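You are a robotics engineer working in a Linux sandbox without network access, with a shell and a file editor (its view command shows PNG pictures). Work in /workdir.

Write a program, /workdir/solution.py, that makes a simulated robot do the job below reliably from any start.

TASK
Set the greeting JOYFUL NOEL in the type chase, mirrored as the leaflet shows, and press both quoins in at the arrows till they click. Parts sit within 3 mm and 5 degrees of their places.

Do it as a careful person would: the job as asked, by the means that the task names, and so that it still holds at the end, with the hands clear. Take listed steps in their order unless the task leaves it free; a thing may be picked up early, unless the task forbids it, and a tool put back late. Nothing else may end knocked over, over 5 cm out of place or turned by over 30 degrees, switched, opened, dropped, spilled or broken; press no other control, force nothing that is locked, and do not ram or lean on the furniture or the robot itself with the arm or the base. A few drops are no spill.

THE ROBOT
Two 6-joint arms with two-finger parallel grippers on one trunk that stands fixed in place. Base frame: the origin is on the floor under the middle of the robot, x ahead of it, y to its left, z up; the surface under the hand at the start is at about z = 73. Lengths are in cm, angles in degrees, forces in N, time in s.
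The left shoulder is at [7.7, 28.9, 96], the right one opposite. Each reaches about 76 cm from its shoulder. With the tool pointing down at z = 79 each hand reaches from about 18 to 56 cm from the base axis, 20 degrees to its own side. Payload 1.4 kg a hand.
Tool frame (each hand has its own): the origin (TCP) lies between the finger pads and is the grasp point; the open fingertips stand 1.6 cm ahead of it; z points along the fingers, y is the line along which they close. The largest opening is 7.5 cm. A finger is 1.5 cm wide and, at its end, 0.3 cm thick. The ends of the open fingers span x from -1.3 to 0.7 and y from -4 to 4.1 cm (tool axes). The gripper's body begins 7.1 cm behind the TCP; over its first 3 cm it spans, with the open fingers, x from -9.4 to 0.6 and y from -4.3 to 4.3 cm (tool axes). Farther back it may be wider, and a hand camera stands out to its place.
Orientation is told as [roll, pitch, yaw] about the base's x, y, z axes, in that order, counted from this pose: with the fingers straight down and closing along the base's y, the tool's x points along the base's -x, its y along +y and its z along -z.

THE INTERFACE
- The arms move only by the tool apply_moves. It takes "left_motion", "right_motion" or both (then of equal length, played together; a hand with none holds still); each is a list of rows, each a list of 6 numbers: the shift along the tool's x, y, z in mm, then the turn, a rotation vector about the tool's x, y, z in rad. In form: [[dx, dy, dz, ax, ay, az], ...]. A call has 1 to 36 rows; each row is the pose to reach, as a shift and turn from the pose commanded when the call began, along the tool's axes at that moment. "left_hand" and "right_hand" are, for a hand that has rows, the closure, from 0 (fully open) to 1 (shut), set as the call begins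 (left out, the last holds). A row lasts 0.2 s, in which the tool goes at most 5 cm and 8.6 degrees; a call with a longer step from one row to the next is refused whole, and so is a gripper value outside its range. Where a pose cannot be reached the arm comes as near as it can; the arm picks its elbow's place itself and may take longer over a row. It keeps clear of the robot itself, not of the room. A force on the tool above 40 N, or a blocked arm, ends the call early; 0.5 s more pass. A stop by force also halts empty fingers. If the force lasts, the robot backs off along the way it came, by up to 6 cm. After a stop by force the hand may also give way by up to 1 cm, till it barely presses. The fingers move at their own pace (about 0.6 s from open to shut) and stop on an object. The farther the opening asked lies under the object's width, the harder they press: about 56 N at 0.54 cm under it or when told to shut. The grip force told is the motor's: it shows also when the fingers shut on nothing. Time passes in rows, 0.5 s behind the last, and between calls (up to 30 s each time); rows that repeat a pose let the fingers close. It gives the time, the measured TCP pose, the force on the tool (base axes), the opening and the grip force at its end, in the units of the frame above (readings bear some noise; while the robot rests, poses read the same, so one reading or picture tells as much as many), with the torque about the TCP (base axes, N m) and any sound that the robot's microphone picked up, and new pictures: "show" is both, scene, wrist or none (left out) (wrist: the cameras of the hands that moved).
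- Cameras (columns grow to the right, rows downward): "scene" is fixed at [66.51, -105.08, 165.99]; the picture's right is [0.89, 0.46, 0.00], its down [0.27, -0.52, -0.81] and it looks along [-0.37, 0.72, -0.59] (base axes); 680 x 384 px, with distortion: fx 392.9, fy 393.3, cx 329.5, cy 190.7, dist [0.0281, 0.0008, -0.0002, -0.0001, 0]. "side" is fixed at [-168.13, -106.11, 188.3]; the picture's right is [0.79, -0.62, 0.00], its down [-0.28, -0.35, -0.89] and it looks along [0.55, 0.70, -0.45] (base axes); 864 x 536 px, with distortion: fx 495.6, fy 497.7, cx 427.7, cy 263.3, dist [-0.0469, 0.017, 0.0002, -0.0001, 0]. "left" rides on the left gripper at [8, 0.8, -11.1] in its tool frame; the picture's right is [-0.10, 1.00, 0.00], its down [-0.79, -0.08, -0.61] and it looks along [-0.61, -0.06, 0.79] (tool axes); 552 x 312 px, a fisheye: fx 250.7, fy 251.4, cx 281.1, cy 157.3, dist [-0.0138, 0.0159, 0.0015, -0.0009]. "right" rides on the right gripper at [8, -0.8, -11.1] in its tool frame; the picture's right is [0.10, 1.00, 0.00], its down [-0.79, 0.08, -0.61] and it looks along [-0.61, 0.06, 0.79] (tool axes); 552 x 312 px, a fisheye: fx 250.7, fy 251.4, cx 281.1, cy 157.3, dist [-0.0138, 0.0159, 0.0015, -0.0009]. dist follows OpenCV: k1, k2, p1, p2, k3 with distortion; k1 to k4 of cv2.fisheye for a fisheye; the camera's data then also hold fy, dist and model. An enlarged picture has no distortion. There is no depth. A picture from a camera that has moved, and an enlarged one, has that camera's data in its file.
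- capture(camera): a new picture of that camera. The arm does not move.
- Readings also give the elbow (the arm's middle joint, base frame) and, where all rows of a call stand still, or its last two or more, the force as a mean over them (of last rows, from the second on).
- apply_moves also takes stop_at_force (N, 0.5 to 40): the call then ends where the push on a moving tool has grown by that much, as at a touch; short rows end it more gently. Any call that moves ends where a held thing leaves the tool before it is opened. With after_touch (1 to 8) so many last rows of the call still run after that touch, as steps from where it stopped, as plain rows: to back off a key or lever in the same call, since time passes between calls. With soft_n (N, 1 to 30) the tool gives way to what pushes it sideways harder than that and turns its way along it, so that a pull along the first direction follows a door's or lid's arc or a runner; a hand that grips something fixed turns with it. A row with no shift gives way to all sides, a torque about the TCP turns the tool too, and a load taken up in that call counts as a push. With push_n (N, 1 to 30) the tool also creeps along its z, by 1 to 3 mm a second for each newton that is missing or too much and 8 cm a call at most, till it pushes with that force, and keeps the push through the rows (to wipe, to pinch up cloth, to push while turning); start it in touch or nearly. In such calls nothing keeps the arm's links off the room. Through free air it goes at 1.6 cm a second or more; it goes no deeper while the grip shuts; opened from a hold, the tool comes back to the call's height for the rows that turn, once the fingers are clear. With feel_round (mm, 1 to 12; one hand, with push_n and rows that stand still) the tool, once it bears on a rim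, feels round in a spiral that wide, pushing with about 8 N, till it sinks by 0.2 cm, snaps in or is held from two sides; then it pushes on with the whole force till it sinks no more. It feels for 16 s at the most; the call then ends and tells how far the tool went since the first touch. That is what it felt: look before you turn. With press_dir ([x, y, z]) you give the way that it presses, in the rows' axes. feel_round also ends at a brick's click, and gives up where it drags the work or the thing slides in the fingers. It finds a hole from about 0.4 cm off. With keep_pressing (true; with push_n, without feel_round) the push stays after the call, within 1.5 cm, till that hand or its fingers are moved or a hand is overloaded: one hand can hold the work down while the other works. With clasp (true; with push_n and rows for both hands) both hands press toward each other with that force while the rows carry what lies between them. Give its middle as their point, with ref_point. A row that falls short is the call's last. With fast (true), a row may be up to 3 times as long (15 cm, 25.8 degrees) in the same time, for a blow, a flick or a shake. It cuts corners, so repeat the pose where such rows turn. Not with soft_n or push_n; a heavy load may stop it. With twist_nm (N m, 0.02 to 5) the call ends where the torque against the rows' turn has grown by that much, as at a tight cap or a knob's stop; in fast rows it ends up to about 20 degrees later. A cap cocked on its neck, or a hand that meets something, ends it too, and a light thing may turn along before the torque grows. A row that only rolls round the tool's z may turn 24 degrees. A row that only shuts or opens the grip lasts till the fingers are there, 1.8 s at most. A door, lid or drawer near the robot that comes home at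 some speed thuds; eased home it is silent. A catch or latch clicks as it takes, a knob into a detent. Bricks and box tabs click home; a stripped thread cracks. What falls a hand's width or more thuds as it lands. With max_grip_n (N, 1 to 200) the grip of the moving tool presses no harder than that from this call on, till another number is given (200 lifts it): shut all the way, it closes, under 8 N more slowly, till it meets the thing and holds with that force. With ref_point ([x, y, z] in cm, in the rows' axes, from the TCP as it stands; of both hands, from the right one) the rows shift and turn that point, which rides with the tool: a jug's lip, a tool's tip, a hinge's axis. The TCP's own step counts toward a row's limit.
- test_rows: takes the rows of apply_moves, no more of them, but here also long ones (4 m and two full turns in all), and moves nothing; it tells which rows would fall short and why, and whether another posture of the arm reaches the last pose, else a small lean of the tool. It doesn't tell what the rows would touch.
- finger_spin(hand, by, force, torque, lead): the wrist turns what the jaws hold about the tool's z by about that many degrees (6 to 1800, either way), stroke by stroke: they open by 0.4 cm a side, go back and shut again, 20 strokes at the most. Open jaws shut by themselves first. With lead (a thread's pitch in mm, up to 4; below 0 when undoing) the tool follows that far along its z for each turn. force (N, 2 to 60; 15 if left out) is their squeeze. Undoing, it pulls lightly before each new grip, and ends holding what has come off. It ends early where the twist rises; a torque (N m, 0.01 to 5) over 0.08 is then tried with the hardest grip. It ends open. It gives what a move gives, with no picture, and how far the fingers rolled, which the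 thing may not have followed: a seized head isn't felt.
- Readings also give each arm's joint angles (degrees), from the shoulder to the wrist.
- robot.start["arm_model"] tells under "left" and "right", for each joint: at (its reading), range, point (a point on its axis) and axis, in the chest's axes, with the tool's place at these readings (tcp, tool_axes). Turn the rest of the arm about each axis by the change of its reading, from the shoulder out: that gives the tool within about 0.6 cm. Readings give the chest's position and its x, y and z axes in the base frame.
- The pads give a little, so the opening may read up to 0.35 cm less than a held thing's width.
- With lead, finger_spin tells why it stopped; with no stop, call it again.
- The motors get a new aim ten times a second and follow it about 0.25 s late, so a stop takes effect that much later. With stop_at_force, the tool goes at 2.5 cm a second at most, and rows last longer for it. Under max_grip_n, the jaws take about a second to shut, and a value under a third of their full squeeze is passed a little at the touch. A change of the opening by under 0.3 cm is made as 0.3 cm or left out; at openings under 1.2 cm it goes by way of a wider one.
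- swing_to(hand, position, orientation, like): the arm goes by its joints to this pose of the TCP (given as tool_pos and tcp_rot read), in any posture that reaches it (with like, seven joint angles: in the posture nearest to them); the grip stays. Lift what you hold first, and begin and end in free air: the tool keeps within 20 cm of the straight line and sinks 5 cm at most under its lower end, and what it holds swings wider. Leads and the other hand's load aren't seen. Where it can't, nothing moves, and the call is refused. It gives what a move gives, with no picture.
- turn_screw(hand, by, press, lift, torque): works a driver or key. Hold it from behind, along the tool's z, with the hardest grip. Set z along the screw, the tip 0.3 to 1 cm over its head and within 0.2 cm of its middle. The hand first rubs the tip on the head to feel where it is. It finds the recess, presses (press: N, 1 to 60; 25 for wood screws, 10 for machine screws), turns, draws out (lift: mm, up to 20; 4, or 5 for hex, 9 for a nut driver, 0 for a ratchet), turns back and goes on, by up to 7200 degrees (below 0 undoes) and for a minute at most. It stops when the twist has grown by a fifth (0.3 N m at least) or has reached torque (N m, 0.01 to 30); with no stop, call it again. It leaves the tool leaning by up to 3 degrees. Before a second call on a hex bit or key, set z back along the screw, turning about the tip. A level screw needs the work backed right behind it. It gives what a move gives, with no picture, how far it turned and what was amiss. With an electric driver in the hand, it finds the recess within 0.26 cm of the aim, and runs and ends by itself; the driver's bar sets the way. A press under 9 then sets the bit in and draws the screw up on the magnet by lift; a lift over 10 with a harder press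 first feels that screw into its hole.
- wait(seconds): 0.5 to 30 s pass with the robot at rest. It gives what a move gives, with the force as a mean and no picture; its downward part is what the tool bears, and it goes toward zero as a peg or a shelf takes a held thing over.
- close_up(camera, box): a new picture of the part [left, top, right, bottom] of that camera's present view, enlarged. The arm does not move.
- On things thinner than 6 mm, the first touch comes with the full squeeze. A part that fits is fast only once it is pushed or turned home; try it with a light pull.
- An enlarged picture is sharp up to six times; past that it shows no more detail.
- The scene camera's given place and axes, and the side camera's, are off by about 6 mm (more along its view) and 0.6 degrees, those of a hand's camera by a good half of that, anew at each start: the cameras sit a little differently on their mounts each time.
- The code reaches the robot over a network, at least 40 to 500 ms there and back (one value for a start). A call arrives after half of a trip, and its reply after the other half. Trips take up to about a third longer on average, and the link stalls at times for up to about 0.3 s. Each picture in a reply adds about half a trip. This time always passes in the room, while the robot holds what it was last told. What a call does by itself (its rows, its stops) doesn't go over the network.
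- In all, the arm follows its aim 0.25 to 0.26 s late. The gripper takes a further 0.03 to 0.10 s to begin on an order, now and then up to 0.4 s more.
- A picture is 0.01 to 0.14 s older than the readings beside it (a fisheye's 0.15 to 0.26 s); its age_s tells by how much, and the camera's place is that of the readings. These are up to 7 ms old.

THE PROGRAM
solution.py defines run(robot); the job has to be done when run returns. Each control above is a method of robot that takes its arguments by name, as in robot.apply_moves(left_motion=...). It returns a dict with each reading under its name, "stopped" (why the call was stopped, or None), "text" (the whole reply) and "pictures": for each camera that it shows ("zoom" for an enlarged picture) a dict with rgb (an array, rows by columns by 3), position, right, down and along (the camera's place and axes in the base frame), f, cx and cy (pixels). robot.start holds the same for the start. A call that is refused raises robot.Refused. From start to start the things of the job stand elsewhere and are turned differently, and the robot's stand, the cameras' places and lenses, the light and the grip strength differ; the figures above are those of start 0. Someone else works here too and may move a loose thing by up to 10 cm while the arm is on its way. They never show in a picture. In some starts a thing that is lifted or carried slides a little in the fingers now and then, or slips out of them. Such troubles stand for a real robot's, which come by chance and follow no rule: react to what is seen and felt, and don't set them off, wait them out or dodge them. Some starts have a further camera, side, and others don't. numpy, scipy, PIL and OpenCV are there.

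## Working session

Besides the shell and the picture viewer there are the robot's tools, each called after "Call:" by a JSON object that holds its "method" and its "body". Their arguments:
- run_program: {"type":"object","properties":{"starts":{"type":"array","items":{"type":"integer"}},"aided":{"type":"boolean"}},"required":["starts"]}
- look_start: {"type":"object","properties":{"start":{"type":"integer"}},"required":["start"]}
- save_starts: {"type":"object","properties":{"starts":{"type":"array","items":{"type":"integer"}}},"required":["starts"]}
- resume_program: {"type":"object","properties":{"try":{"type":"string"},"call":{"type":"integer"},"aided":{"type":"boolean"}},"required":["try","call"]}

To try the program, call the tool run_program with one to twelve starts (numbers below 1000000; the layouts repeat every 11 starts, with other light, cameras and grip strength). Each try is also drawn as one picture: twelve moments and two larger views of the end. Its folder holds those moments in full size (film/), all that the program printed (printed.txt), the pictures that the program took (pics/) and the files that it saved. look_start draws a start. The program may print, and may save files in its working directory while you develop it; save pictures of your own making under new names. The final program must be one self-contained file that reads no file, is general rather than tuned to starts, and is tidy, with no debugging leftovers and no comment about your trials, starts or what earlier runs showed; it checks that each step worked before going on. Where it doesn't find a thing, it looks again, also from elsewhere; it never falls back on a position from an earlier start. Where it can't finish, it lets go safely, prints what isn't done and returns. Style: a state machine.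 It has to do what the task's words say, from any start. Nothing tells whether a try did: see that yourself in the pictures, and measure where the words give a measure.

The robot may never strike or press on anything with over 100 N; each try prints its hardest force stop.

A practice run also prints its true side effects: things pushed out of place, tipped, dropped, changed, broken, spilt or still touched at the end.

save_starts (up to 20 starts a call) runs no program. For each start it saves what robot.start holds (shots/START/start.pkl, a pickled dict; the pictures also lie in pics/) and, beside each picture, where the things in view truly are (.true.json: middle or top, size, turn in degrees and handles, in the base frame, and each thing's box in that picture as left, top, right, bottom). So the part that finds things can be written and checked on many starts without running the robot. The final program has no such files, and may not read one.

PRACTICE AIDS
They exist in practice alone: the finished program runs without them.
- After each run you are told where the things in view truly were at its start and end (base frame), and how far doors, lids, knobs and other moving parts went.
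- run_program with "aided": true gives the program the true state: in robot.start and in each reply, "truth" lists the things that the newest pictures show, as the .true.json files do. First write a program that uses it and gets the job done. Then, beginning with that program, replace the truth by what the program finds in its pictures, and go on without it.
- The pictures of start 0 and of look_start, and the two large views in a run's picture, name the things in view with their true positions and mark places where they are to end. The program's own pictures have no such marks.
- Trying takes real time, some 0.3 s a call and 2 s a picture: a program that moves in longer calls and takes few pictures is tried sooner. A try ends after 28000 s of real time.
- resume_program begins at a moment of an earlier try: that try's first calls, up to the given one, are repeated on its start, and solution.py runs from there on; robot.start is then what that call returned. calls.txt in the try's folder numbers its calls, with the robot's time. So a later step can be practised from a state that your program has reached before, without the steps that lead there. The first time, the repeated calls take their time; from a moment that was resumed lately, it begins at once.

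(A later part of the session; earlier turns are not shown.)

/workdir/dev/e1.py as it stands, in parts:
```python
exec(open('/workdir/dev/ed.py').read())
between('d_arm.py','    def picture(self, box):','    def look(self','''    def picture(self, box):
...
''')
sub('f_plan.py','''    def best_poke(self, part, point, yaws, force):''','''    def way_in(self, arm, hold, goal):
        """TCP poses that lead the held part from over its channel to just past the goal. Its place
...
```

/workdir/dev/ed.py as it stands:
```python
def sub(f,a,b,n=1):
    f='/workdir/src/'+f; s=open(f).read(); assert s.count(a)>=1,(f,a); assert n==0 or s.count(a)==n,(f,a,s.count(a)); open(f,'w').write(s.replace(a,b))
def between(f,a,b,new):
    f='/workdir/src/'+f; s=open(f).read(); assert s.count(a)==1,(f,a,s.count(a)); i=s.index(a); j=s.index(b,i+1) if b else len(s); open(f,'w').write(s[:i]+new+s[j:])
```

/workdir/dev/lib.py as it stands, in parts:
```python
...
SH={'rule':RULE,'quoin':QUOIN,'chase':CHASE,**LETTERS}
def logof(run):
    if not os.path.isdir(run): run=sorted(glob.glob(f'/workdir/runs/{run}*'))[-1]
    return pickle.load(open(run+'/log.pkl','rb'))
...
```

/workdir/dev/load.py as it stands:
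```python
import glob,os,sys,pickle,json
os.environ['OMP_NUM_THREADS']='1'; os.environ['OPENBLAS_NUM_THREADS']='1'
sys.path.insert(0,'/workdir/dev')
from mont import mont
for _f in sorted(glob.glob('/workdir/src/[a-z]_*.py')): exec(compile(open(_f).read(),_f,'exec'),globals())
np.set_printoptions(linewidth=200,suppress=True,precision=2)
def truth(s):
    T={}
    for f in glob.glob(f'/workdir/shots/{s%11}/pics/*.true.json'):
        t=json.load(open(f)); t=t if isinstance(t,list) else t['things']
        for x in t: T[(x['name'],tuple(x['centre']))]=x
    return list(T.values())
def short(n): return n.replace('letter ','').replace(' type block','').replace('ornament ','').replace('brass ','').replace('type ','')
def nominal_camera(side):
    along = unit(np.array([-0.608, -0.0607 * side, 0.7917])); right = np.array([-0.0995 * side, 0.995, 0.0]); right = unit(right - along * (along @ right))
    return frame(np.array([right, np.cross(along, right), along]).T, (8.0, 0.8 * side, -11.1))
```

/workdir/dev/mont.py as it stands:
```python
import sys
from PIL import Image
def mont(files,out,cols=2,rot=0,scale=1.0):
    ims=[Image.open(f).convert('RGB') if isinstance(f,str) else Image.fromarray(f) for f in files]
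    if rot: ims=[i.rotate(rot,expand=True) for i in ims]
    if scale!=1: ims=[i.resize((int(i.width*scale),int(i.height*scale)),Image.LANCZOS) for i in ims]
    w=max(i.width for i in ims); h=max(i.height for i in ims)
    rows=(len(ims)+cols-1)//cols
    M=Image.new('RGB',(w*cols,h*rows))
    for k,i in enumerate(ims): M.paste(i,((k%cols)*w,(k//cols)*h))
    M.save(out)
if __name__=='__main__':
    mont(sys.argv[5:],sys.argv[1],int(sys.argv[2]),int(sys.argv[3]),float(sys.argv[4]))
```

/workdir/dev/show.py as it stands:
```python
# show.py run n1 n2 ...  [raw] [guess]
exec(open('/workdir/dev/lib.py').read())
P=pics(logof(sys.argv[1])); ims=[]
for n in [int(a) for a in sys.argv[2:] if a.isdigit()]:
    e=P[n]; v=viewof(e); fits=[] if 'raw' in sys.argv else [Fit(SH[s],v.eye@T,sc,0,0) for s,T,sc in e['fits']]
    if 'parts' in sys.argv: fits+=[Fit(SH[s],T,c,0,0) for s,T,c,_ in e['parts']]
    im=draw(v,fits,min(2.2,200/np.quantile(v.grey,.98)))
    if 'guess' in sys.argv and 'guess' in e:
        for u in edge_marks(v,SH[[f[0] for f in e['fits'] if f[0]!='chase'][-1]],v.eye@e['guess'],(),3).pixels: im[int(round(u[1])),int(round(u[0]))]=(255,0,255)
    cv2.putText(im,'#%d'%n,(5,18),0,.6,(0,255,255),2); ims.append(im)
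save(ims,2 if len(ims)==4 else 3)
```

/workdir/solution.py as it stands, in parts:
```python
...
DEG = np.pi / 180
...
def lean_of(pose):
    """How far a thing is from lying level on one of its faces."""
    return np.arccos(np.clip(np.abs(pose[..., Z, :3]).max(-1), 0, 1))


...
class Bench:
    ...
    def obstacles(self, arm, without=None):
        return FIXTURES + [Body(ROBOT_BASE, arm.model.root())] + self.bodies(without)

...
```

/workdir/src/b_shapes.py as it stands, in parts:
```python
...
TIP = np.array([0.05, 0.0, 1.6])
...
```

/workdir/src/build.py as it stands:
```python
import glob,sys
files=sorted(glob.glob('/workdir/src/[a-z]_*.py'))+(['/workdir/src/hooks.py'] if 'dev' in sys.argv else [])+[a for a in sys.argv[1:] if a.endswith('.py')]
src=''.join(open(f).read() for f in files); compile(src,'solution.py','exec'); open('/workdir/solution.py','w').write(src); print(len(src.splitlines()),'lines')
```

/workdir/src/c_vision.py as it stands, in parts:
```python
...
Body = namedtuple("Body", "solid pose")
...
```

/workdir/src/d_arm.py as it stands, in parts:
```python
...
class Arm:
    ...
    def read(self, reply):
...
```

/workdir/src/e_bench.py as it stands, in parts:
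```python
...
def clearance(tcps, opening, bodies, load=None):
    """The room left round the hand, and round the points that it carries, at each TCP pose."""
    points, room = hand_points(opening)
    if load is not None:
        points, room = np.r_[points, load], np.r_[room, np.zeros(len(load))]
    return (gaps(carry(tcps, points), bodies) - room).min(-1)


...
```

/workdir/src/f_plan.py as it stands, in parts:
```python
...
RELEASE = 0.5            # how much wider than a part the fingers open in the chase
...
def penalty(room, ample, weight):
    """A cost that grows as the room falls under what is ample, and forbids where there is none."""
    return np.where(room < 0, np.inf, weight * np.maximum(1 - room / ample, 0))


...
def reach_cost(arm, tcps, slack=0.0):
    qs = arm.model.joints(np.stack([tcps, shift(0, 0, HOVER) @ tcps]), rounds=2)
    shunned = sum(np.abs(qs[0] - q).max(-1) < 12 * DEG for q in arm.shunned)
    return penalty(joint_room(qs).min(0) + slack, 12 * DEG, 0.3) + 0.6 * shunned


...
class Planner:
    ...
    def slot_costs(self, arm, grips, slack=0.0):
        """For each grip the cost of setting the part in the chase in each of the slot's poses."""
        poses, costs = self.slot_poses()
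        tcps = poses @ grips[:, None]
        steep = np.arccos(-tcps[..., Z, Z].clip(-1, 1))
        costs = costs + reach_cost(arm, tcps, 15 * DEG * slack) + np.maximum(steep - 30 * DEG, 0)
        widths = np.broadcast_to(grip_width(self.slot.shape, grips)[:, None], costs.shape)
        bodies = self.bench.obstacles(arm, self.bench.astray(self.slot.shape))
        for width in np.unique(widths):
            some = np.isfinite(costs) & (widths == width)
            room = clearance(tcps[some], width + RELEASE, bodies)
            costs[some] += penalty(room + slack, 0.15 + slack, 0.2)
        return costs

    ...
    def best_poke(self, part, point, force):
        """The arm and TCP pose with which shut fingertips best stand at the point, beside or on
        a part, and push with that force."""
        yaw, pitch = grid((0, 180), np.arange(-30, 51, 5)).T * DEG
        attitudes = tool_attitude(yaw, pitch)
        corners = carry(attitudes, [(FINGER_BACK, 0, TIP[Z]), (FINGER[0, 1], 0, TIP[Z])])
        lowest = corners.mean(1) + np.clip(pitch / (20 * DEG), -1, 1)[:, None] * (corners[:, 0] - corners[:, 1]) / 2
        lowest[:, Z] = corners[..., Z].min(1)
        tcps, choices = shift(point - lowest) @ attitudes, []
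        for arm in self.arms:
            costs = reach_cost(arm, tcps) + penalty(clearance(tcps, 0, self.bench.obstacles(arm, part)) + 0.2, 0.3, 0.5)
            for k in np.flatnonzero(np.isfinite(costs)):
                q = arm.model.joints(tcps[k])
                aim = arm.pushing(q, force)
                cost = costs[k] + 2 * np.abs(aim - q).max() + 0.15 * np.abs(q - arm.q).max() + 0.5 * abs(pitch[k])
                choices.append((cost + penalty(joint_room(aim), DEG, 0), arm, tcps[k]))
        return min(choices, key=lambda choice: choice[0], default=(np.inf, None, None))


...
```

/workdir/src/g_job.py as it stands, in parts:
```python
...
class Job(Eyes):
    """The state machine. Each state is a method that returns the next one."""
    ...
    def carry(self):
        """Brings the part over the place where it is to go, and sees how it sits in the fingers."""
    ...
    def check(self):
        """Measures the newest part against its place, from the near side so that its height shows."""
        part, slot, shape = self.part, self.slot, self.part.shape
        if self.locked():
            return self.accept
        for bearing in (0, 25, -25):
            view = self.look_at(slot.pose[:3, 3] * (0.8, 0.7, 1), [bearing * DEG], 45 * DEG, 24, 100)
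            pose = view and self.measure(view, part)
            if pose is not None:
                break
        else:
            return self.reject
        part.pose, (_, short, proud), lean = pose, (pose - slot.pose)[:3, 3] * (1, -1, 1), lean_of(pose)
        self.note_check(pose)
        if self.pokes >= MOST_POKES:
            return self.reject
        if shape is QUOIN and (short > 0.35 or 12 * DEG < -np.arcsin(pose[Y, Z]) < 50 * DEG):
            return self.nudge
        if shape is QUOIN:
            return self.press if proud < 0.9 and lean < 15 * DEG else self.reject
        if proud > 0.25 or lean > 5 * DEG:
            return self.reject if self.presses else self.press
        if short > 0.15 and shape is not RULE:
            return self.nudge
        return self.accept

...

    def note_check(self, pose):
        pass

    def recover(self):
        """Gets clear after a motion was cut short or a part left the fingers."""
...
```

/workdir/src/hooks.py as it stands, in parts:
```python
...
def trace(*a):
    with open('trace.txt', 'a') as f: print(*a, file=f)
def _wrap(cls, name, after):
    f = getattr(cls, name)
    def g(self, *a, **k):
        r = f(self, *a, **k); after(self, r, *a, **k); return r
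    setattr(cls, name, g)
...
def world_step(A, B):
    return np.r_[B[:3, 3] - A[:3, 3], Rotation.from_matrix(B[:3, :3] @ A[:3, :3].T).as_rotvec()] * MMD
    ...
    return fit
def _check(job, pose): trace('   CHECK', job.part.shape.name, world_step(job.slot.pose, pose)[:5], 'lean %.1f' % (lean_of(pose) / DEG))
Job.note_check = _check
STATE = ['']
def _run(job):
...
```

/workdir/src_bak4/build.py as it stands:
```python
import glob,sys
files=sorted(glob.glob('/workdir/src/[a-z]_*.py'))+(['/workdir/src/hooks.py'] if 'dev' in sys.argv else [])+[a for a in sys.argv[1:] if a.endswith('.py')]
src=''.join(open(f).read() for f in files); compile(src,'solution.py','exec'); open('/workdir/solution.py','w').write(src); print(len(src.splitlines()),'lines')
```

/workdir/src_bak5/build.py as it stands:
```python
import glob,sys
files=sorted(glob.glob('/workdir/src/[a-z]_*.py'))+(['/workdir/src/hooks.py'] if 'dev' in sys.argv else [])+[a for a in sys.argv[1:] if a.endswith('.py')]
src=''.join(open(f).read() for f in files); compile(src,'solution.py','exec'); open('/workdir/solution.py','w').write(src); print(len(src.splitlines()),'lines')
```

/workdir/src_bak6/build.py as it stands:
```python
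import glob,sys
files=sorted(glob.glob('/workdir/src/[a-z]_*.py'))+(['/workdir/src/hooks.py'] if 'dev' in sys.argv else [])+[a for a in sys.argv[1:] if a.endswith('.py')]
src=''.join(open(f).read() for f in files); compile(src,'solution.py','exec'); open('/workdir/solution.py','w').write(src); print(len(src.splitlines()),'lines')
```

```bash
cd /workdir; grep -v "learn\|settle\|  grip\|way \|slide" runs/033_start1101/trace.txt | cut -c1-170
```

```text
BEGIN t199 #0 
CHOOSE t201 #0 N(-12.71,-0.55,1.16|63 t2)0.71 O(-9.61,-8.48,1.02|1 t1)0.76 star(-16.26,-26.49,0.51|-1 t24)0.70 O(7.56,-33.54,0.71|-151 t14)0.58 F(-0.04,-20.61,1.14|-29 t2
TAKE t201 #0 U(-8.61,-19.98,1.15|65 t2) right 1.3 (-8.3,-19.4,0.9 y65 p44 r-1) open 6.0
   track #1 U s0.46 v1.00 [-1.03  1.89  1.04  0.16  0.1   0.73]
CARRY t225 #1 
   held #2 U s11.2 [ 2.95  0.21 -0.91 -0.15  1.92  0.04]
PUT_DOWN t230 #2 U(-21.50,-12.00,0.58|90 t80) (-21.5,-11.9,-0.3 y90 p-33 r-0) cost 2.0
TAKE t239 #2 U(-21.67,-12.14,0.40|90 t90) right 1.2 (-21.7,-11.5,0.2 y90 p45 r0) open 6.0
   track #3 U s0.74 v1.00 [-1.2   4.75  0.09  1.86  0.43  0.09]
CARRY t253 #3 
   held #4 U s11.9 [ 1.27  0.26  0.02 -0.17  0.19  0.13]
PUT_DOWN t257 #4 U(-26.00,-20.00,0.58|90 t170) (-26.0,-20.0,-0.2 y90 p-35 r-0) cost -4.7
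   *** face down
LOST t266 #4 U(-24.64,-22.23,3.74|90 t180) 0.60
SEARCH t266 #4 ['U']
INSPECT t291 #9 U(-26.25,-19.84,0.45|92 t176) 0.30
TAKE t298 #10 U(-26.29,-19.85,0.66|91 t179) right 3.8 (-26.3,-20.2,0.5 y91 p-36 r0) open 6.0
   track #11 U s0.81 v1.00 [ 0.86  2.76  5.    2.83 -0.04  0.17]
CARRY t314 #11 
   held #12 U s10.4 [ 0.99  0.25  1.22  0.05  3.79 -0.22]
PUT_DOWN t318 #12 U(-21.50,20.00,0.48|90 t95) (-21.5,20.2,0.2 y90 p54 r0) cost 2.7
INSPECT t327 #12 U(-21.47,20.09,0.40|90 t90) 0.60
TAKE t341 #13 U(-21.21,19.82,0.41|90 t90) left 2.4 (-21.2,19.9,0.8 y-90 p55 r0) open 6.0
   track #14 U s0.88 v1.00 [ 0.43  0.91  0.09  0.13  0.18 -0.09]
CARRY t354 #14 
   held #15 U s10.0 [ 0.45 -0.31 -0.33  0.11  0.26 -0.03]
INSERT t364 #16 U(3.66,3.92,2.05|-90 t0) (3.6,4.2,2.1 y90 p-35 r0) cost 0.6
CARRY t395 #16 
   held #17 U s9.9 [ 0.02  0.   -0.09  0.03 -0.1   0.06]
INSERT t400 #18 U(3.66,3.92,2.05|-90 t0) (3.6,4.2,2.1 y90 p-35 r0) cost 0.6
CARRY t433 #18 
   held #19 U s9.7 [-0.05  0.02  0.03  0.02 -0.06  0.04]
PUT_DOWN t438 #19 U(-26.00,-12.00,0.20|-150 t5) (-25.7,-11.8,0.3 y30 p-30 r0) cost 1.9
TAKE t446 #19 U(-26.03,-11.95,0.10|-150 t0) left 1.7 (-26.3,-11.4,-0.2 y-60 p30 r0) open 4.8
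   track #20 U s0.69 v1.00 [-2.59 -1.07  1.23 -0.27 -0.15  0.03]
CARRY t461 #20 
   held #21 U s5.1 [ 0.39 -0.19 -0.76 -0.2  -0.88  0.04]
INSERT t467 #22 U(3.66,3.92,1.55|-90 t0) (3.0,3.9,1.0 y-0 p29 r-0) cost 0.2
NUDGE t478 #22 
CHECK t485 #22 
   track #23 U s0.96 v0.77 [ 0.01  0.05  0.3  -0.18 -0.32 -0.07]
   CHECK U [ 0.    0.05  0.31 -0.18 -0.32] lean 0.4
ACCEPT t488 #23 
TAKE t488 #23 F(-0.04,-20.61,1.14|-29 t2) right 1.3 (0.3,-20.1,0.9 y61 p43 r1) open 4.8
   track #24 F s0.71 v1.00 [-0.27  1.62  1.57 -0.2   0.48 -0.05]
CARRY t512 #24 
   held #25 F s7.9 [ 0.92  0.31 -0.16 -0.14  0.25 -0.02]
PUT_DOWN t518 #25 F(-26.00,-12.00,1.07|-150 t85) (-26.1,-11.8,0.3 y-60 p-40 r-0) cost 1.3
TAKE t526 #25 F(-26.24,-11.99,1.00|-157 t90) left 1.3 (-25.9,-12.5,0.8 y-61 p45 r-0) open 4.8
   track #26 F s0.62 v1.00 [-3.8   1.83  2.37 -0.71  0.07 -0.47]
CARRY t546 #26 
   held #27 F s11.4 [-1.88 -0.21  3.63 -0.03 -0.92 -0.14]
PUT_DOWN t554 #27 F(-21.50,28.00,0.54|180 t170) (-21.5,27.9,0.3 y90 p-36 r-0) cost -4.9
   *** face down
LOST t562 #27 F(-20.26,25.94,3.74|-180 t180) 0.60
SEARCH t562 #27 ['F']
INSPECT t590 #32 F(-21.77,28.12,0.14|2 t178) 0.30
TAKE t596 #33 F(-22.20,27.69,0.17|3 t171) left 5.8 (-22.2,27.7,0.5 y15 p-29 r-9) open 7.2 SKEW
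   track #34 F s0.66 v1.00 [ 1.36  3.92 12.48 17.94  0.15 -1.61]
INSPECT t611 #34 F(-22.06,28.08,1.42|2 t171) 0.57
LOST t617 #35 F(-22.06,28.08,1.42|2 t171) 0.04
SEARCH t617 #35 ['F']
INSPECT t644 #40 F(-22.79,29.77,0.42|-158 t179) 0.30
TAKE t650 #41 F(-22.79,29.67,0.39|-158 t179) left 5.0 (-22.5,29.8,0.3 y22 p-25 r-1) open 7.2
   track #42 F s0.70 v1.00 [-0.58 -0.97  1.09 -7.03 -3.39 -0.11]
CARRY t664 #42 
   held #43 F s13.4 [ 3.44  0.11 -5.77 -0.37 -0.63  1.46]
   held #44 F s13.6 [ 0.01 -0.06  0.02  0.22  0.01  0.15]
PUT_DOWN t675 #44 F(-21.50,-12.00,0.56|90 t100) (-21.5,-12.9,0.8 y-89 p54 r-1) cost 2.8
INSPECT t684 #44 F(-21.45,-12.25,0.40|89 t90) 0.60
TAKE t698 #45 F(-21.43,-11.99,0.64|88 t90) right 3.0 (-21.4,-12.2,1.3 y-92 p-35 r-0) open 6.0
   track #46 F s0.80 v1.00 [ 3.98  0.63  3.32  3.31 -9.87  0.09]
CARRY t715 #46 
   held #47 F s7.2 [ 0.22  0.02  1.7   0.16  0.02 -0.2 ]
INSERT t724 #48 F(3.66,1.32,2.05|-90 t0) (3.7,0.5,2.2 y90 p55 r0) cost 0.8
NUDGE t738 #48 
CHECK t747 #48 
   track #49 F s0.94 v0.77 [-0.07  0.15  0.13  0.16 -0.1   0.05]
   CHECK F [ 0.    0.15  0.08  0.16 -0.1 ] lean 0.2
ACCEPT t750 #49 
FINISH t750 #49 
END real 548 s, 49 pictures, 199 moves
```

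```bash
cd /workdir; awk '/INSERT t364/,/CARRY t395/' runs/033_start1101/trace.txt | cut -c1-150; awk '/INSERT t724/,/NUDGE t738/' runs/033_start1101/trace.txt | cut -c1-150;  grep -h "^INSERT" runs/02[568]_*/trace.txt | grep -v "quoin\|rule" | sed 's/.* \(y-\?[0-9]*\) p\(-\?[0-9]*\).*/\1/' | sort | uniq -c; python dev/show.py 033_start1101 14 15 16 17 2>&1 | tail -3
```

```text
INSERT t364 #16 U(3.66,3.92,2.05|-90 t0) (3.6,4.2,2.1 y90 p-35 r0) cost 0.6
   way 2 (3.6,4.2,3.1 y90 p-35 r0)
   settle 1 [ 0.08  1.58 -0.29  0.21 -0.05 -0.1 ] droop [ 0.02  0.   -0.05 -0.04  0.03  0.03]
   slide [ 1.17 -1.89  9.66 -0.9  -0.44 -0.31] part z 2.54
   way 2 (3.4,4.2,3.1 y90 p-35 r0)
   settle 1 [-0.39  1.58  0.37  0.04 -0.02  0.21] droop [ 0.02  0.   -0.05 -0.04  0.03  0.03]
   slide [ 3.32 -1.84  9.14 -0.66 -1.33 -0.07] part z 2.48
   way 2 (3.8,4.2,3.1 y90 p-35 r0)
   settle 1 [-0.29  0.4  -0.08  0.13 -0.03 -0.09] droop [ 0.02  0.   -0.05 -0.04  0.03  0.03]
   slide [ 0.76 -1.69  9.01 -1.17 -0.04 -0.25] part z 2.48
   way 2 (3.6,4.5,3.1 y91 p-35 r0)
   settle 1 [-0.5   0.64 -0.47 -0.04  0.06 -0.05] droop [ 0.02  0.   -0.05 -0.04  0.03  0.03]
   slide [ 1.69 -2.3   9.83 -0.68 -0.7  -0.23] part z 2.55
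   way 2 (3.6,4.0,3.1 y89 p-35 r0)
   settle 1 [ 0.66  1.14 -1.1   0.11 -0.06  0.15] droop [ 0.02  0.   -0.05 -0.04  0.03  0.03]
   slide [ 1.15 -1.15  9.06 -0.39 -0.21 -0.08] part z 2.46
   way 2 (3.2,4.2,3.1 y90 p-35 r0)
   settle 1 [-0.12  0.5   0.49 -0.07  0.02 -0.14] droop [ 0.02  0.   -0.05 -0.04  0.03  0.03]
   slide [ 2.23 -1.4  10.79 -0.7  -0.81  0.07] part z 2.65
   way 2 (4.1,4.2,3.1 y90 p-35 r0)
   settle 1 [-1.03  1.03  0.45 -0.09 -0.16 -0.18] droop [ 0.02  0.   -0.05 -0.04  0.03  0.03]
   slide [-0.82 -3.12  9.07 -1.17  0.18 -0.53] part z 2.48
CARRY t395 #16 
INSERT t724 #48 F(3.66,1.32,2.05|-90 t0) (3.7,0.5,2.2 y90 p55 r0) cost 0.8
   way 2 (3.7,0.5,3.2 y90 p55 r0)
   settle 3 [-0.03  0.22  0.63 -0.05 -0.16 -0.1 ] droop [ 0.11 -0.22  0.05 -0.17 -0.18  0.08]
   slide [ 0.81  2.42  8.56  0.28 -0.39 -0.01] part z 2.42
   way 2 (3.4,0.5,3.2 y90 p55 r0)
   settle 1 [-0.57  0.65  0.38  0.26 -0.06 -0.04] droop [ 0.11 -0.22  0.05 -0.17 -0.18  0.08]
   slide [ 1.97 -0.62  6.98  0.4  -0.37 -0.13] part z 2.26
   grip 4.30 -> 4.33 0.0
NUDGE t738 #48 
     93 y-0
      3 y-1
     11 y-90
      2 y-91
     89 y0
      6 y1
     28 y90
```

View /workdir/dev/m.png

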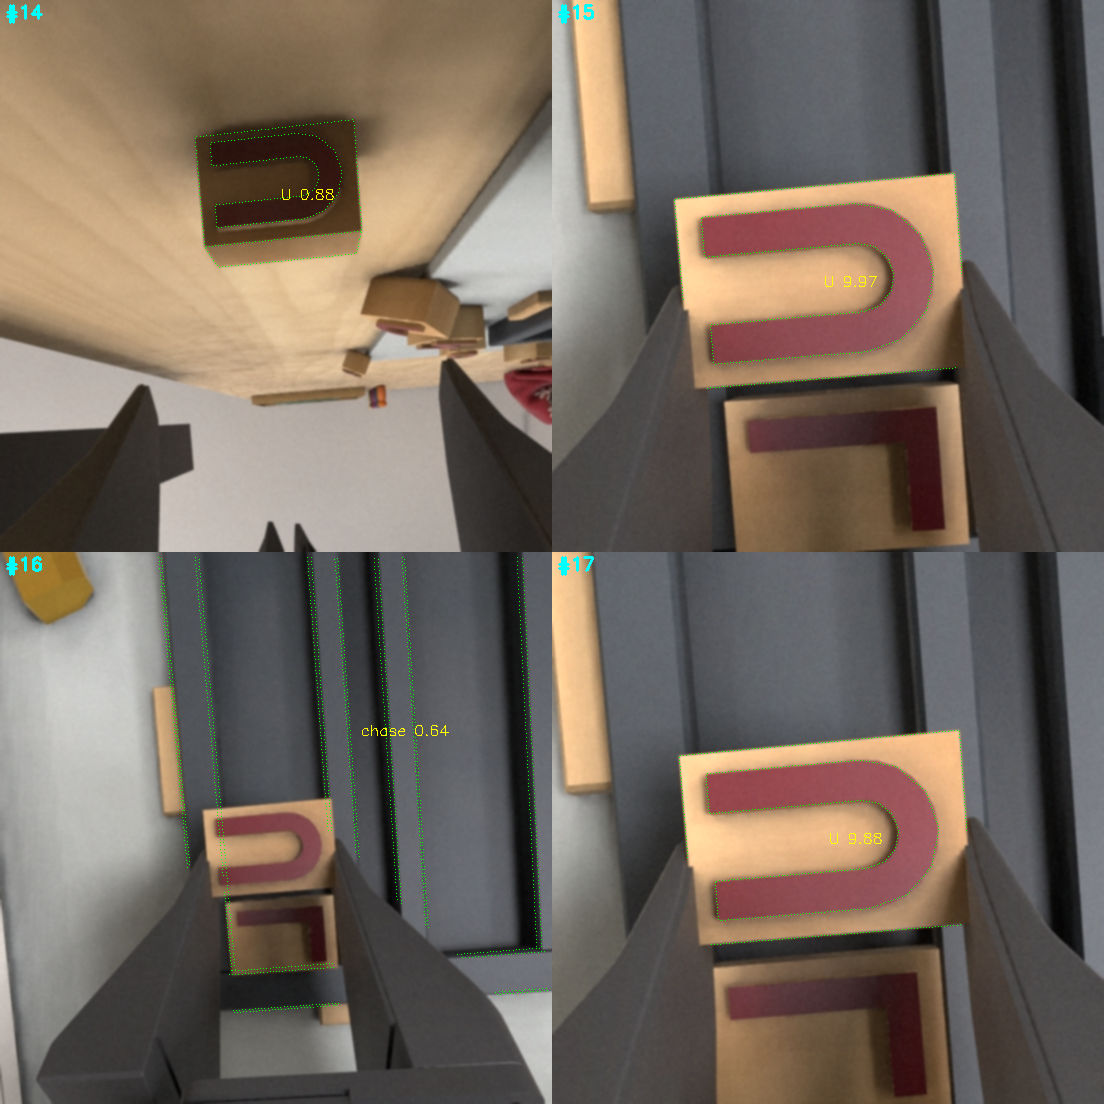

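```bash
cd /workdir; tail -12 dev/p2.py; cat dev/p2.out | tail -34 | cut -c1-100 | awk '{printf "%s | ", $0} END {print ""}'; python - <<'E'
exec(open('/workdir/dev/ed.py').read())
sub('f_plan.py','''            room = clearance(tcps[some], width + RELEASE, bodies)
''','''            room = np.minimum(*[clearance(tcps[some], width + more, bodies) for more in (0, RELEASE)])
''')
E
nproc; cp dev/p2.out dev/p2.old; time timeout 560 python dev/p2.py > dev/p2.out 2>&1;  cat dev/p2.out | tail -34 | cut -c1-100 | awk '{printf "%s | ", $0} END {print ""}'
```

```text
                near=min((gaps(carry(part.pose,shape_points(part.shape)),[Body(o.shape.hull,o.pose)]).min(),desc(o)) for o in j.bench.parts if o is not part)
                keep=j.bench.parts; j.bench.parts=[part]; alone=P.best_pick(part).cost; j.bench.parts=keep
                out.append('NOPICK %s k%d near %.1f %s alone %.1f'%(desc(part),k,*near,alone)); break
            j.bench.remove(part); d=P.best_drop(pk.arm,pk.hold); n+=1; j.bench.parts.append(part)
            if d.pose is None: out.append('NODROP '+desc(part)); break
            if d.into_slot: break
            part.pose=levelled(part.shape,d.pose,True,15*DEG)
        else: out.append('LOOP '+desc(part))
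        part.pose=slot.pose; part.slot=slot
    print(seed,n,'picks',out,flush=True)
if __name__=='__main__':
    for seed in eval(sys.argv[1]): one(seed)
0 18 picks [] | 1 17 picks [] | 2 20 picks [] | 3 19 picks [] | 4 16 picks [] | 5 17 picks [] | 6 18 picks [] | 7 24 picks [] | 8 22 picks [] | 9 21 picks [] | 10 23 picks [] | 11 23 picks [] | 12 20 picks [] | 13 19 picks [] | 14 22 picks [] | 15 19 picks [] | 16 23 picks [] | 17 19 picks [] | 18 19 picks [] | 19 20 picks [] | 20 24 picks [] | 21 20 picks [] | 22 21 picks [] | 23 18 picks [] | 24 20 picks [] | 25 20 picks [] | 26 20 picks [] | 27 21 picks [] | 28 18 picks [] | 29 19 picks [] | 30 17 picks [] | 31 24 picks [] | 
2
Traceback (most recent call last): |   File "/workdir/dev/p2.py", line 44, in <module> |     for seed in eval(sys.argv[1]): one(seed) |                      ~~~~~~~~^^^ | IndexError: list index out of range | 
real	0m0.453s
user	0m0.371s
sys	0m0.067s
```

```bash
cd /workdir; (timeout 2400 python dev/p2.py "range(16)" > dev/p2.out 2>&1 &) ; cat > dev/w2.py <<'E'
exec(open('/workdir/dev/lib.py').read())
def att(T): return '(%.1f,%.1f,%.1f y%.0f p%.0f)'%(*carry(T,TIP),np.degrees(np.arctan2(-T[0,1],T[1,1])),np.degrees(np.arctan2(-T[2,0],-T[2,2])))
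for r in sorted(glob.glob('runs/02[568]_*')):
    L=logof(r)['log']; parts=None; out=[]
    for k,e in enumerate(L):
        if e['kind']=='pic': parts=e['parts']
        elif e['state']=='insert' and L[k+1]['kind']=='move' and L[k+1]['state']=='insert' and L[k+1]['opening']>e['opening']+.2:
            T=e['tcp']
            if abs(T[0,1])>.7:
                B=[Body(SH[n].hull,p) for n,p,c,s in parts if s]; w=3.8 if e['opening']>3 else 1.2
                if B and w>3: out.append('%d %s %.2f/%.2f'%(len(B),att(T),clearance(T,w,B),clearance(T,w+.5,B)))
    print(r[5:],' | '.join(out))
E
python dev/w2.py
```

```text
025_start12 6 (3.7,-7.8,2.2 y90 p53) 0.45/0.48 | 11 (-3.8,-1.6,1.9 y90 p15) 0.70/0.45 | 13 (-3.7,-5.4,2.1 y-90 p-31) 0.44/0.19 | 14 (-3.6,-7.9,2.2 y-90 p-41) 0.39/0.40
025_start13 6 (3.7,-8.0,2.1 y90 p55) 0.60/0.63 | 14 (-3.7,-7.8,2.1 y90 p56) 0.45/0.44
025_start14 
025_start15 2 (4.1,1.5,2.2 y90 p46) 1.47/1.47 | 6 (3.6,-7.8,2.2 y-90 p-40) 0.32/0.39 | 9 (-3.7,4.1,2.1 y90 p40) 0.58/0.33 | 10 (-3.6,0.8,1.9 y-90 p31) 0.45/0.20 | 13 (-3.6,-7.3,1.6 y90 p-0) 0.53/0.28 | 14 (-3.5,-8.0,2.2 y90 p55) 0.57/0.32 | 14 (-3.7,-8.2,2.1 y90 p0) -0.07/0.07
026_start16 5 (3.7,-6.2,2.0 y90 p38) 1.21/1.22 | 6 (3.7,-8.0,2.1 y-90 p-41) 0.54/0.57 | 14 (-3.6,-8.0,2.1 y-90 p-41) 0.51/0.37
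026_start17 6 (3.7,-7.6,2.5 y90 p55) 0.28/0.36 | 14 (-3.7,-7.8,2.5 y90 p53) 0.47/0.45
026_start18 2 (3.6,0.5,1.9 y90 p-20) -0.09/0.05 | 6 (3.8,-7.8,2.5 y90 p60) 0.54/0.54 | 10 (-3.7,0.5,1.8 y90 p-15) 0.08/0.17 | 12 (-3.7,-3.7,1.7 y-90 p10) 0.63/0.38 | 14 (-3.7,-8.0,1.9 y-90 p21) -0.11/0.08
026_start19 6 (3.8,-8.3,2.1 y-90 p-40) 0.80/0.84 | 9 (-3.8,4.2,2.1 y90 p44) 0.61/0.39 | 10 (-3.6,0.6,2.0 y90 p-21) -0.09/0.01 | 11 (-3.5,-1.5,2.1 y-90 p32) 0.47/0.22 | 14 (-3.7,-8.0,2.1 y90 p55) 0.67/0.48
026_start20 11 (-3.6,-1.1,2.0 y90 p41) 0.39/0.20 | 14 (-3.7,-7.9,2.0 y90 p53) 0.51/0.50
026_start21 5 (3.8,-6.0,2.1 y90 p41) 1.18/1.19 | 6 (3.5,-7.8,2.2 y90 p56) 0.46/0.47
026_start22 6 (3.6,-8.0,2.1 y-90 p-35) 0.50/0.52 | 9 (-3.6,3.7,2.0 y-90 p35) 0.45/0.20 | 10 (-3.7,0.7,1.7 y90 p10) 0.57/0.32 | 14 (-3.5,-7.8,2.0 y-91 p-41) 0.31/0.27
026_start23 6 (3.8,-7.9,2.1 y90 p56) 0.56/0.58 | 11 (-3.7,-1.5,1.8 y90 p15) 0.59/0.34 | 13 (-3.7,-5.6,2.0 y-90 p-31) 0.46/0.21 | 14 (-3.7,-7.8,2.1 y-90 p-36) 0.29/0.33
028_start1101 6 (3.6,-7.6,2.2 y90 p53) 0.19/0.28 | 11 (-3.6,-1.7,1.8 y90 p15) 0.49/0.24 | 13 (-3.6,-5.5,2.1 y-90 p-30) 0.33/0.10 | 14 (-3.7,-7.8,2.3 y-89 p-40) 0.32/0.38
028_start2203 6 (3.4,-7.3,2.8 y-91 p-50) 0.33/0.33 | 14 (-3.5,-7.6,2.2 y90 p54) 0.28/0.29
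028_start3305 2 (3.9,2.3,2.0 y-90 p-21) 0.57/0.57 | 5 (3.8,-6.1,2.1 y90 p36) 1.14/1.15 | 6 (3.6,-7.9,2.0 y90 p59) 0.56/0.59 | 9 (-3.6,4.1,2.0 y90 p35) 0.49/0.24 | 14 (-3.6,-7.6,2.5 y-90 p-41) 0.20/0.24
028_start4407 2 (3.5,0.4,1.8 y90 p-20) -0.22/-0.13 | 6 (3.5,-8.1,2.1 y90 p60) 0.79/0.80 | 8 (-3.7,6.0,2.0 y90 p-25) 0.44/0.21 | 12 (-3.6,-4.0,1.7 y-90 p10) 0.51/0.26 | 14 (-3.4,-7.8,1.9 y-91 p20) -0.14/-0.14
028_start5509 11 (-3.7,-0.9,2.2 y90 p41) 0.62/0.37 | 14 (-3.5,-7.4,2.1 y90 p55) 0.04/0.07
028_start6600 4 (3.6,-3.5,2.1 y90 p45) 1.21/1.24 | 5 (3.6,-5.7,2.0 y-90 p-31) 0.77/0.80 | 6 (3.6,-7.6,2.0 y-91 p-40) 0.17/0.24 | 9 (-3.6,3.7,1.9 y-90 p35) 0.45/0.21 | 10 (-3.7,0.6,2.0 y90 p10) 0.64/0.42 | 11 (-3.7,-1.6,1.9 y90 p20) 0.63/0.38 | 14 (-3.8,-7.7,2.8 y-91 p-35) 0.31/0.35
028_start7702 6 (3.6,-7.8,2.3 y-89 p-40) 0.29/0.34 | 14 (-3.6,-7.8,2.2 y90 p56) 0.48/0.38
028_start8804 6 (3.4,-7.8,1.8 y-91 p-40) 0.35/0.36 | 9 (-3.7,4.1,2.0 y90 p40) 0.51/0.31 | 10 (-3.6,0.9,2.1 y-90 p30) 0.49/0.24 | 13 (-3.7,-7.2,1.6 y90 p0) 0.57/0.32 | 14 (-3.6,-7.9,1.9 y89 p52) 0.45/0.38
```

```bash
cd /workdir; ls *.png dev/*.png 2>/dev/null
```

```text
dev/m.png
dev/m1.png
dev/m2.png
```

```bash
cd /workdir; ls runs | head -12; for d in runs/00[1-3]*; do ls $d/pics | grep png | head -20 | tr '\n' ' '; echo; done; cat dev/p2.out | tr '\n' '|'
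```

```text
002_start1
003_start0
004_start0
005_start0
006_start4
007_start0
007_start3
007_start4
007_start7
008_start5
009_start3
009_start5
000_left.png 000_right.png 000_scene.png 000_side.png 
000_left.png 000_right.png 000_scene.png 000_side.png 001_zoom.png 002_zoom.png 003_left.png 004_zoom.png 005_left.png 006_left.png 006_scene.png 007_zoom.png 
```

```bash
cd /workdir; ls runs/001* runs/001*/pics 2>/dev/null | head -30; python dev/mont.py dev/m.png 2 0 1 runs/003_start0/pics/001_zoom.png runs/003_start0/pics/002_zoom.png runs/003_start0/pics/004_zoom.png runs/003_start0/pics/007_zoom.png
```

```text
(no output)
```

View /workdir/dev/m.png

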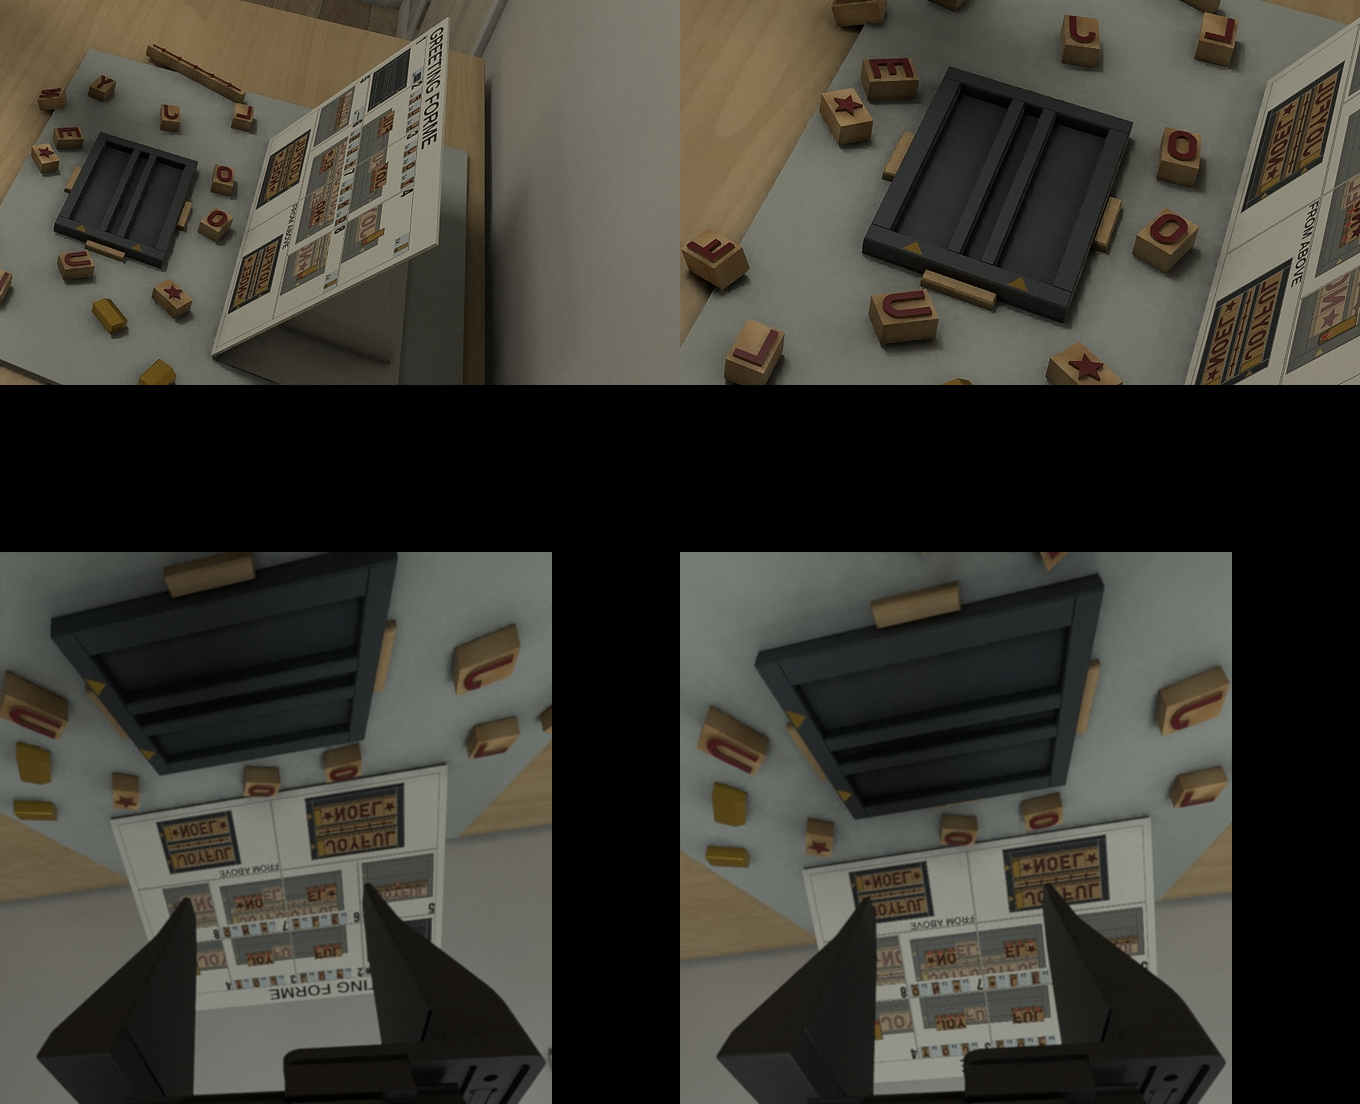

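```bash
cd /workdir; python - <<'E'
exec(open('/workdir/dev/ed.py').read())
sub('g_job.py','''        self.note_check(pose)
''','')
sub('g_job.py','''    def note_check(self, pose):
        pass

''','')
sub('hooks.py','''def _check(job, pose): trace('   CHECK', job.part.shape.name, world_step(job.slot.pose, pose)[:5], 'lean %.1f' % (lean_of(pose) / DEG))
Job.note_check = _check
''','''def _check(job, pose, view, part):
    if pose is not None: trace('   CHECK', job.part.shape.name, world_step(job.slot.pose, pose)[:5], 'lean %.1f' % (lean_of(pose) / DEG))
_wrap(Job, 'measure', _check)
''')
sub('f_plan.py','''        lowest = corners.mean(1) + np.clip(pitch / (20 * DEG), -1, 1)[:, None] * (corners[:, 0] - corners[:, 1]) / 2
''','''        towards_back = np.clip(pitch / (20 * DEG), -1, 1)[:, None]
        lowest = corners.mean(1) + towards_back * (corners[:, 0] - corners[:, 1]) / 2
''')
sub('f_plan.py','''            costs = reach_cost(arm, tcps) + penalty(clearance(tcps, 0, self.bench.obstacles(arm, part)) + 0.2, 0.3, 0.5)
''','''            room = clearance(tcps, 0, self.bench.obstacles(arm, part))
            costs = reach_cost(arm, tcps) + penalty(room + 0.2, 0.3, 0.5)
''')
E
python src/build.py; awk 'length>115' solution.py | wc -l; python -m pyflakes solution.py 2>&1 | head; python - <<'E'
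import ast,re
s=open('/workdir/solution.py').read(); t=ast.parse(s)
names=set()
for n in ast.walk(t):
    if isinstance(n,(ast.FunctionDef,ast.ClassDef)): names.add(n.name)
for n in t.body:
    if isinstance(n,ast.Assign):
        for x in ast.walk(n.targets[0]):
            if isinstance(x,ast.Name): names.add(x.id)
for n in ast.walk(t):
    if isinstance(n,ast.Attribute) and isinstance(n.ctx,ast.Store): names.add(n.attr)
print([n for n in names if len(re.findall(r'\b'+n+r'\b',s))<2])
E
cat dev/p2.out | tr '\n' '|'
```

```text
2017 lines
0
python3.13: No module named pyflakes
[]
```

```bash
cd /workdir; ps aux | grep p2.py | head -3; timeout 570 python dev/p2.py "range(8)" > dev/p2a.out 2>&1; cat dev/p2a.out dev/p2.out | tr '\n' '|'
```

```text
agent     8295  0.0  0.0   7696  3176 ?        S    08:34   0:00 timeout 2400 python dev/p2.py range(16)
agent     8403  0.0  0.0   4320  2688 ?        S    08:35   0:00 grep p2.py
0 18 picks []|1 17 picks []|2 20 picks []|3 19 picks []|4 16 picks []|5 17 picks []|6 18 picks []|7 24 picks []|0 18 picks []|1 17 picks []|2 20 picks []|3 19 picks []|4 16 picks []|5 17 picks []|6 18 picks []|7 24 picks []|
```

```bash
cd /workdir; cat dev/p2.out | tr '\n' '|'; echo; ps aux | grep -c "p2.py"; python src/build.py dev; ls runs | tail -3; cat dev/sum.py
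```

```text
0 18 picks []|1 17 picks []|2 20 picks []|3 19 picks []|4 16 picks []|5 17 picks []|6 18 picks []|7 24 picks []|8 23 picks []|9 21 picks []|10 23 picks []|11 23 picks []|12 20 picks []|13 19 picks []|14 22 picks []|15 19 picks []|
1
2120 lines
031_start1101
032_start1101
033_start1101
# sum.py RUN : one-line-per-event digest of anything unusual
import sys,glob,re
for d in sorted(glob.glob(f'/workdir/runs/{sys.argv[1]}*')):
    L=open(d+'/trace.txt').read().splitlines(); out=[]; hops=0; n=0; cur=''; chk=[]
    for i,l in enumerate(L):
        w=l.split()
        if not w: continue
        if w[0]=='TAKE': n+=1; cur=w[3].split('(')[0]
        if w[0]=='INSERT':
            k=0
            for m in L[i+1:]:
                if not m.startswith(' '): break
                k+=m.strip().startswith('settle')
            if k>1: out.append(f'{cur}:{k}hops{w[2]}')
        if w[0] in('LOST','RECOVER','REJECT','FINISH') or w[0]=='PRESS' and cur!='quoin' or w[0]=='SEARCH' and '[]' not in l: out.append(w[0]+w[2]+(''.join(w[3:]) if w[0]=='SEARCH' else ':'+cur))
        if w[0]=='INTERRUPTED' or w[0]=='interrupted:': out.append(' '.join(w[:6]))
        if w[0]=='SOUND' and 'snap' not in l: out.append(l.strip())
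        if w[0]=='held':
            v=[float(x) for x in re.findall(r'-?\d+\.\d*',l[l.index('['):])]; s=float(w[3][1:])
            if max(abs(v[0]),abs(v[2]))>4 or abs(v[4])>4 or s<3: out.append(f'held{w[1]}:{w[2]} s{s:.0f}({v[0]:.0f},{v[2]:.0f},{v[4]:.0f})')
        if w[0]=='CHECK' and l.startswith(' '):
            v=[float(x) for x in re.findall(r'-?\d+\.\d*',l[l.index('['):])]
            if w[1]!='quoin': chk.append(v)
            else: out.append('q(%.0f,%.0f)'%(v[2],v[5]))
        if 'Error' in l: out.append(l)
    print(d.split('/')[-1],n,'picks;',L[-1][4:30],'| chk |y|%.1f z%.1f..%.1f lean%.1f |'%(max(abs(v[1]) for v in chk),min(v[2] for v in chk),max(v[2] for v in chk),max(v[5] for v in chk)) if chk else '',' '.join(out))
```

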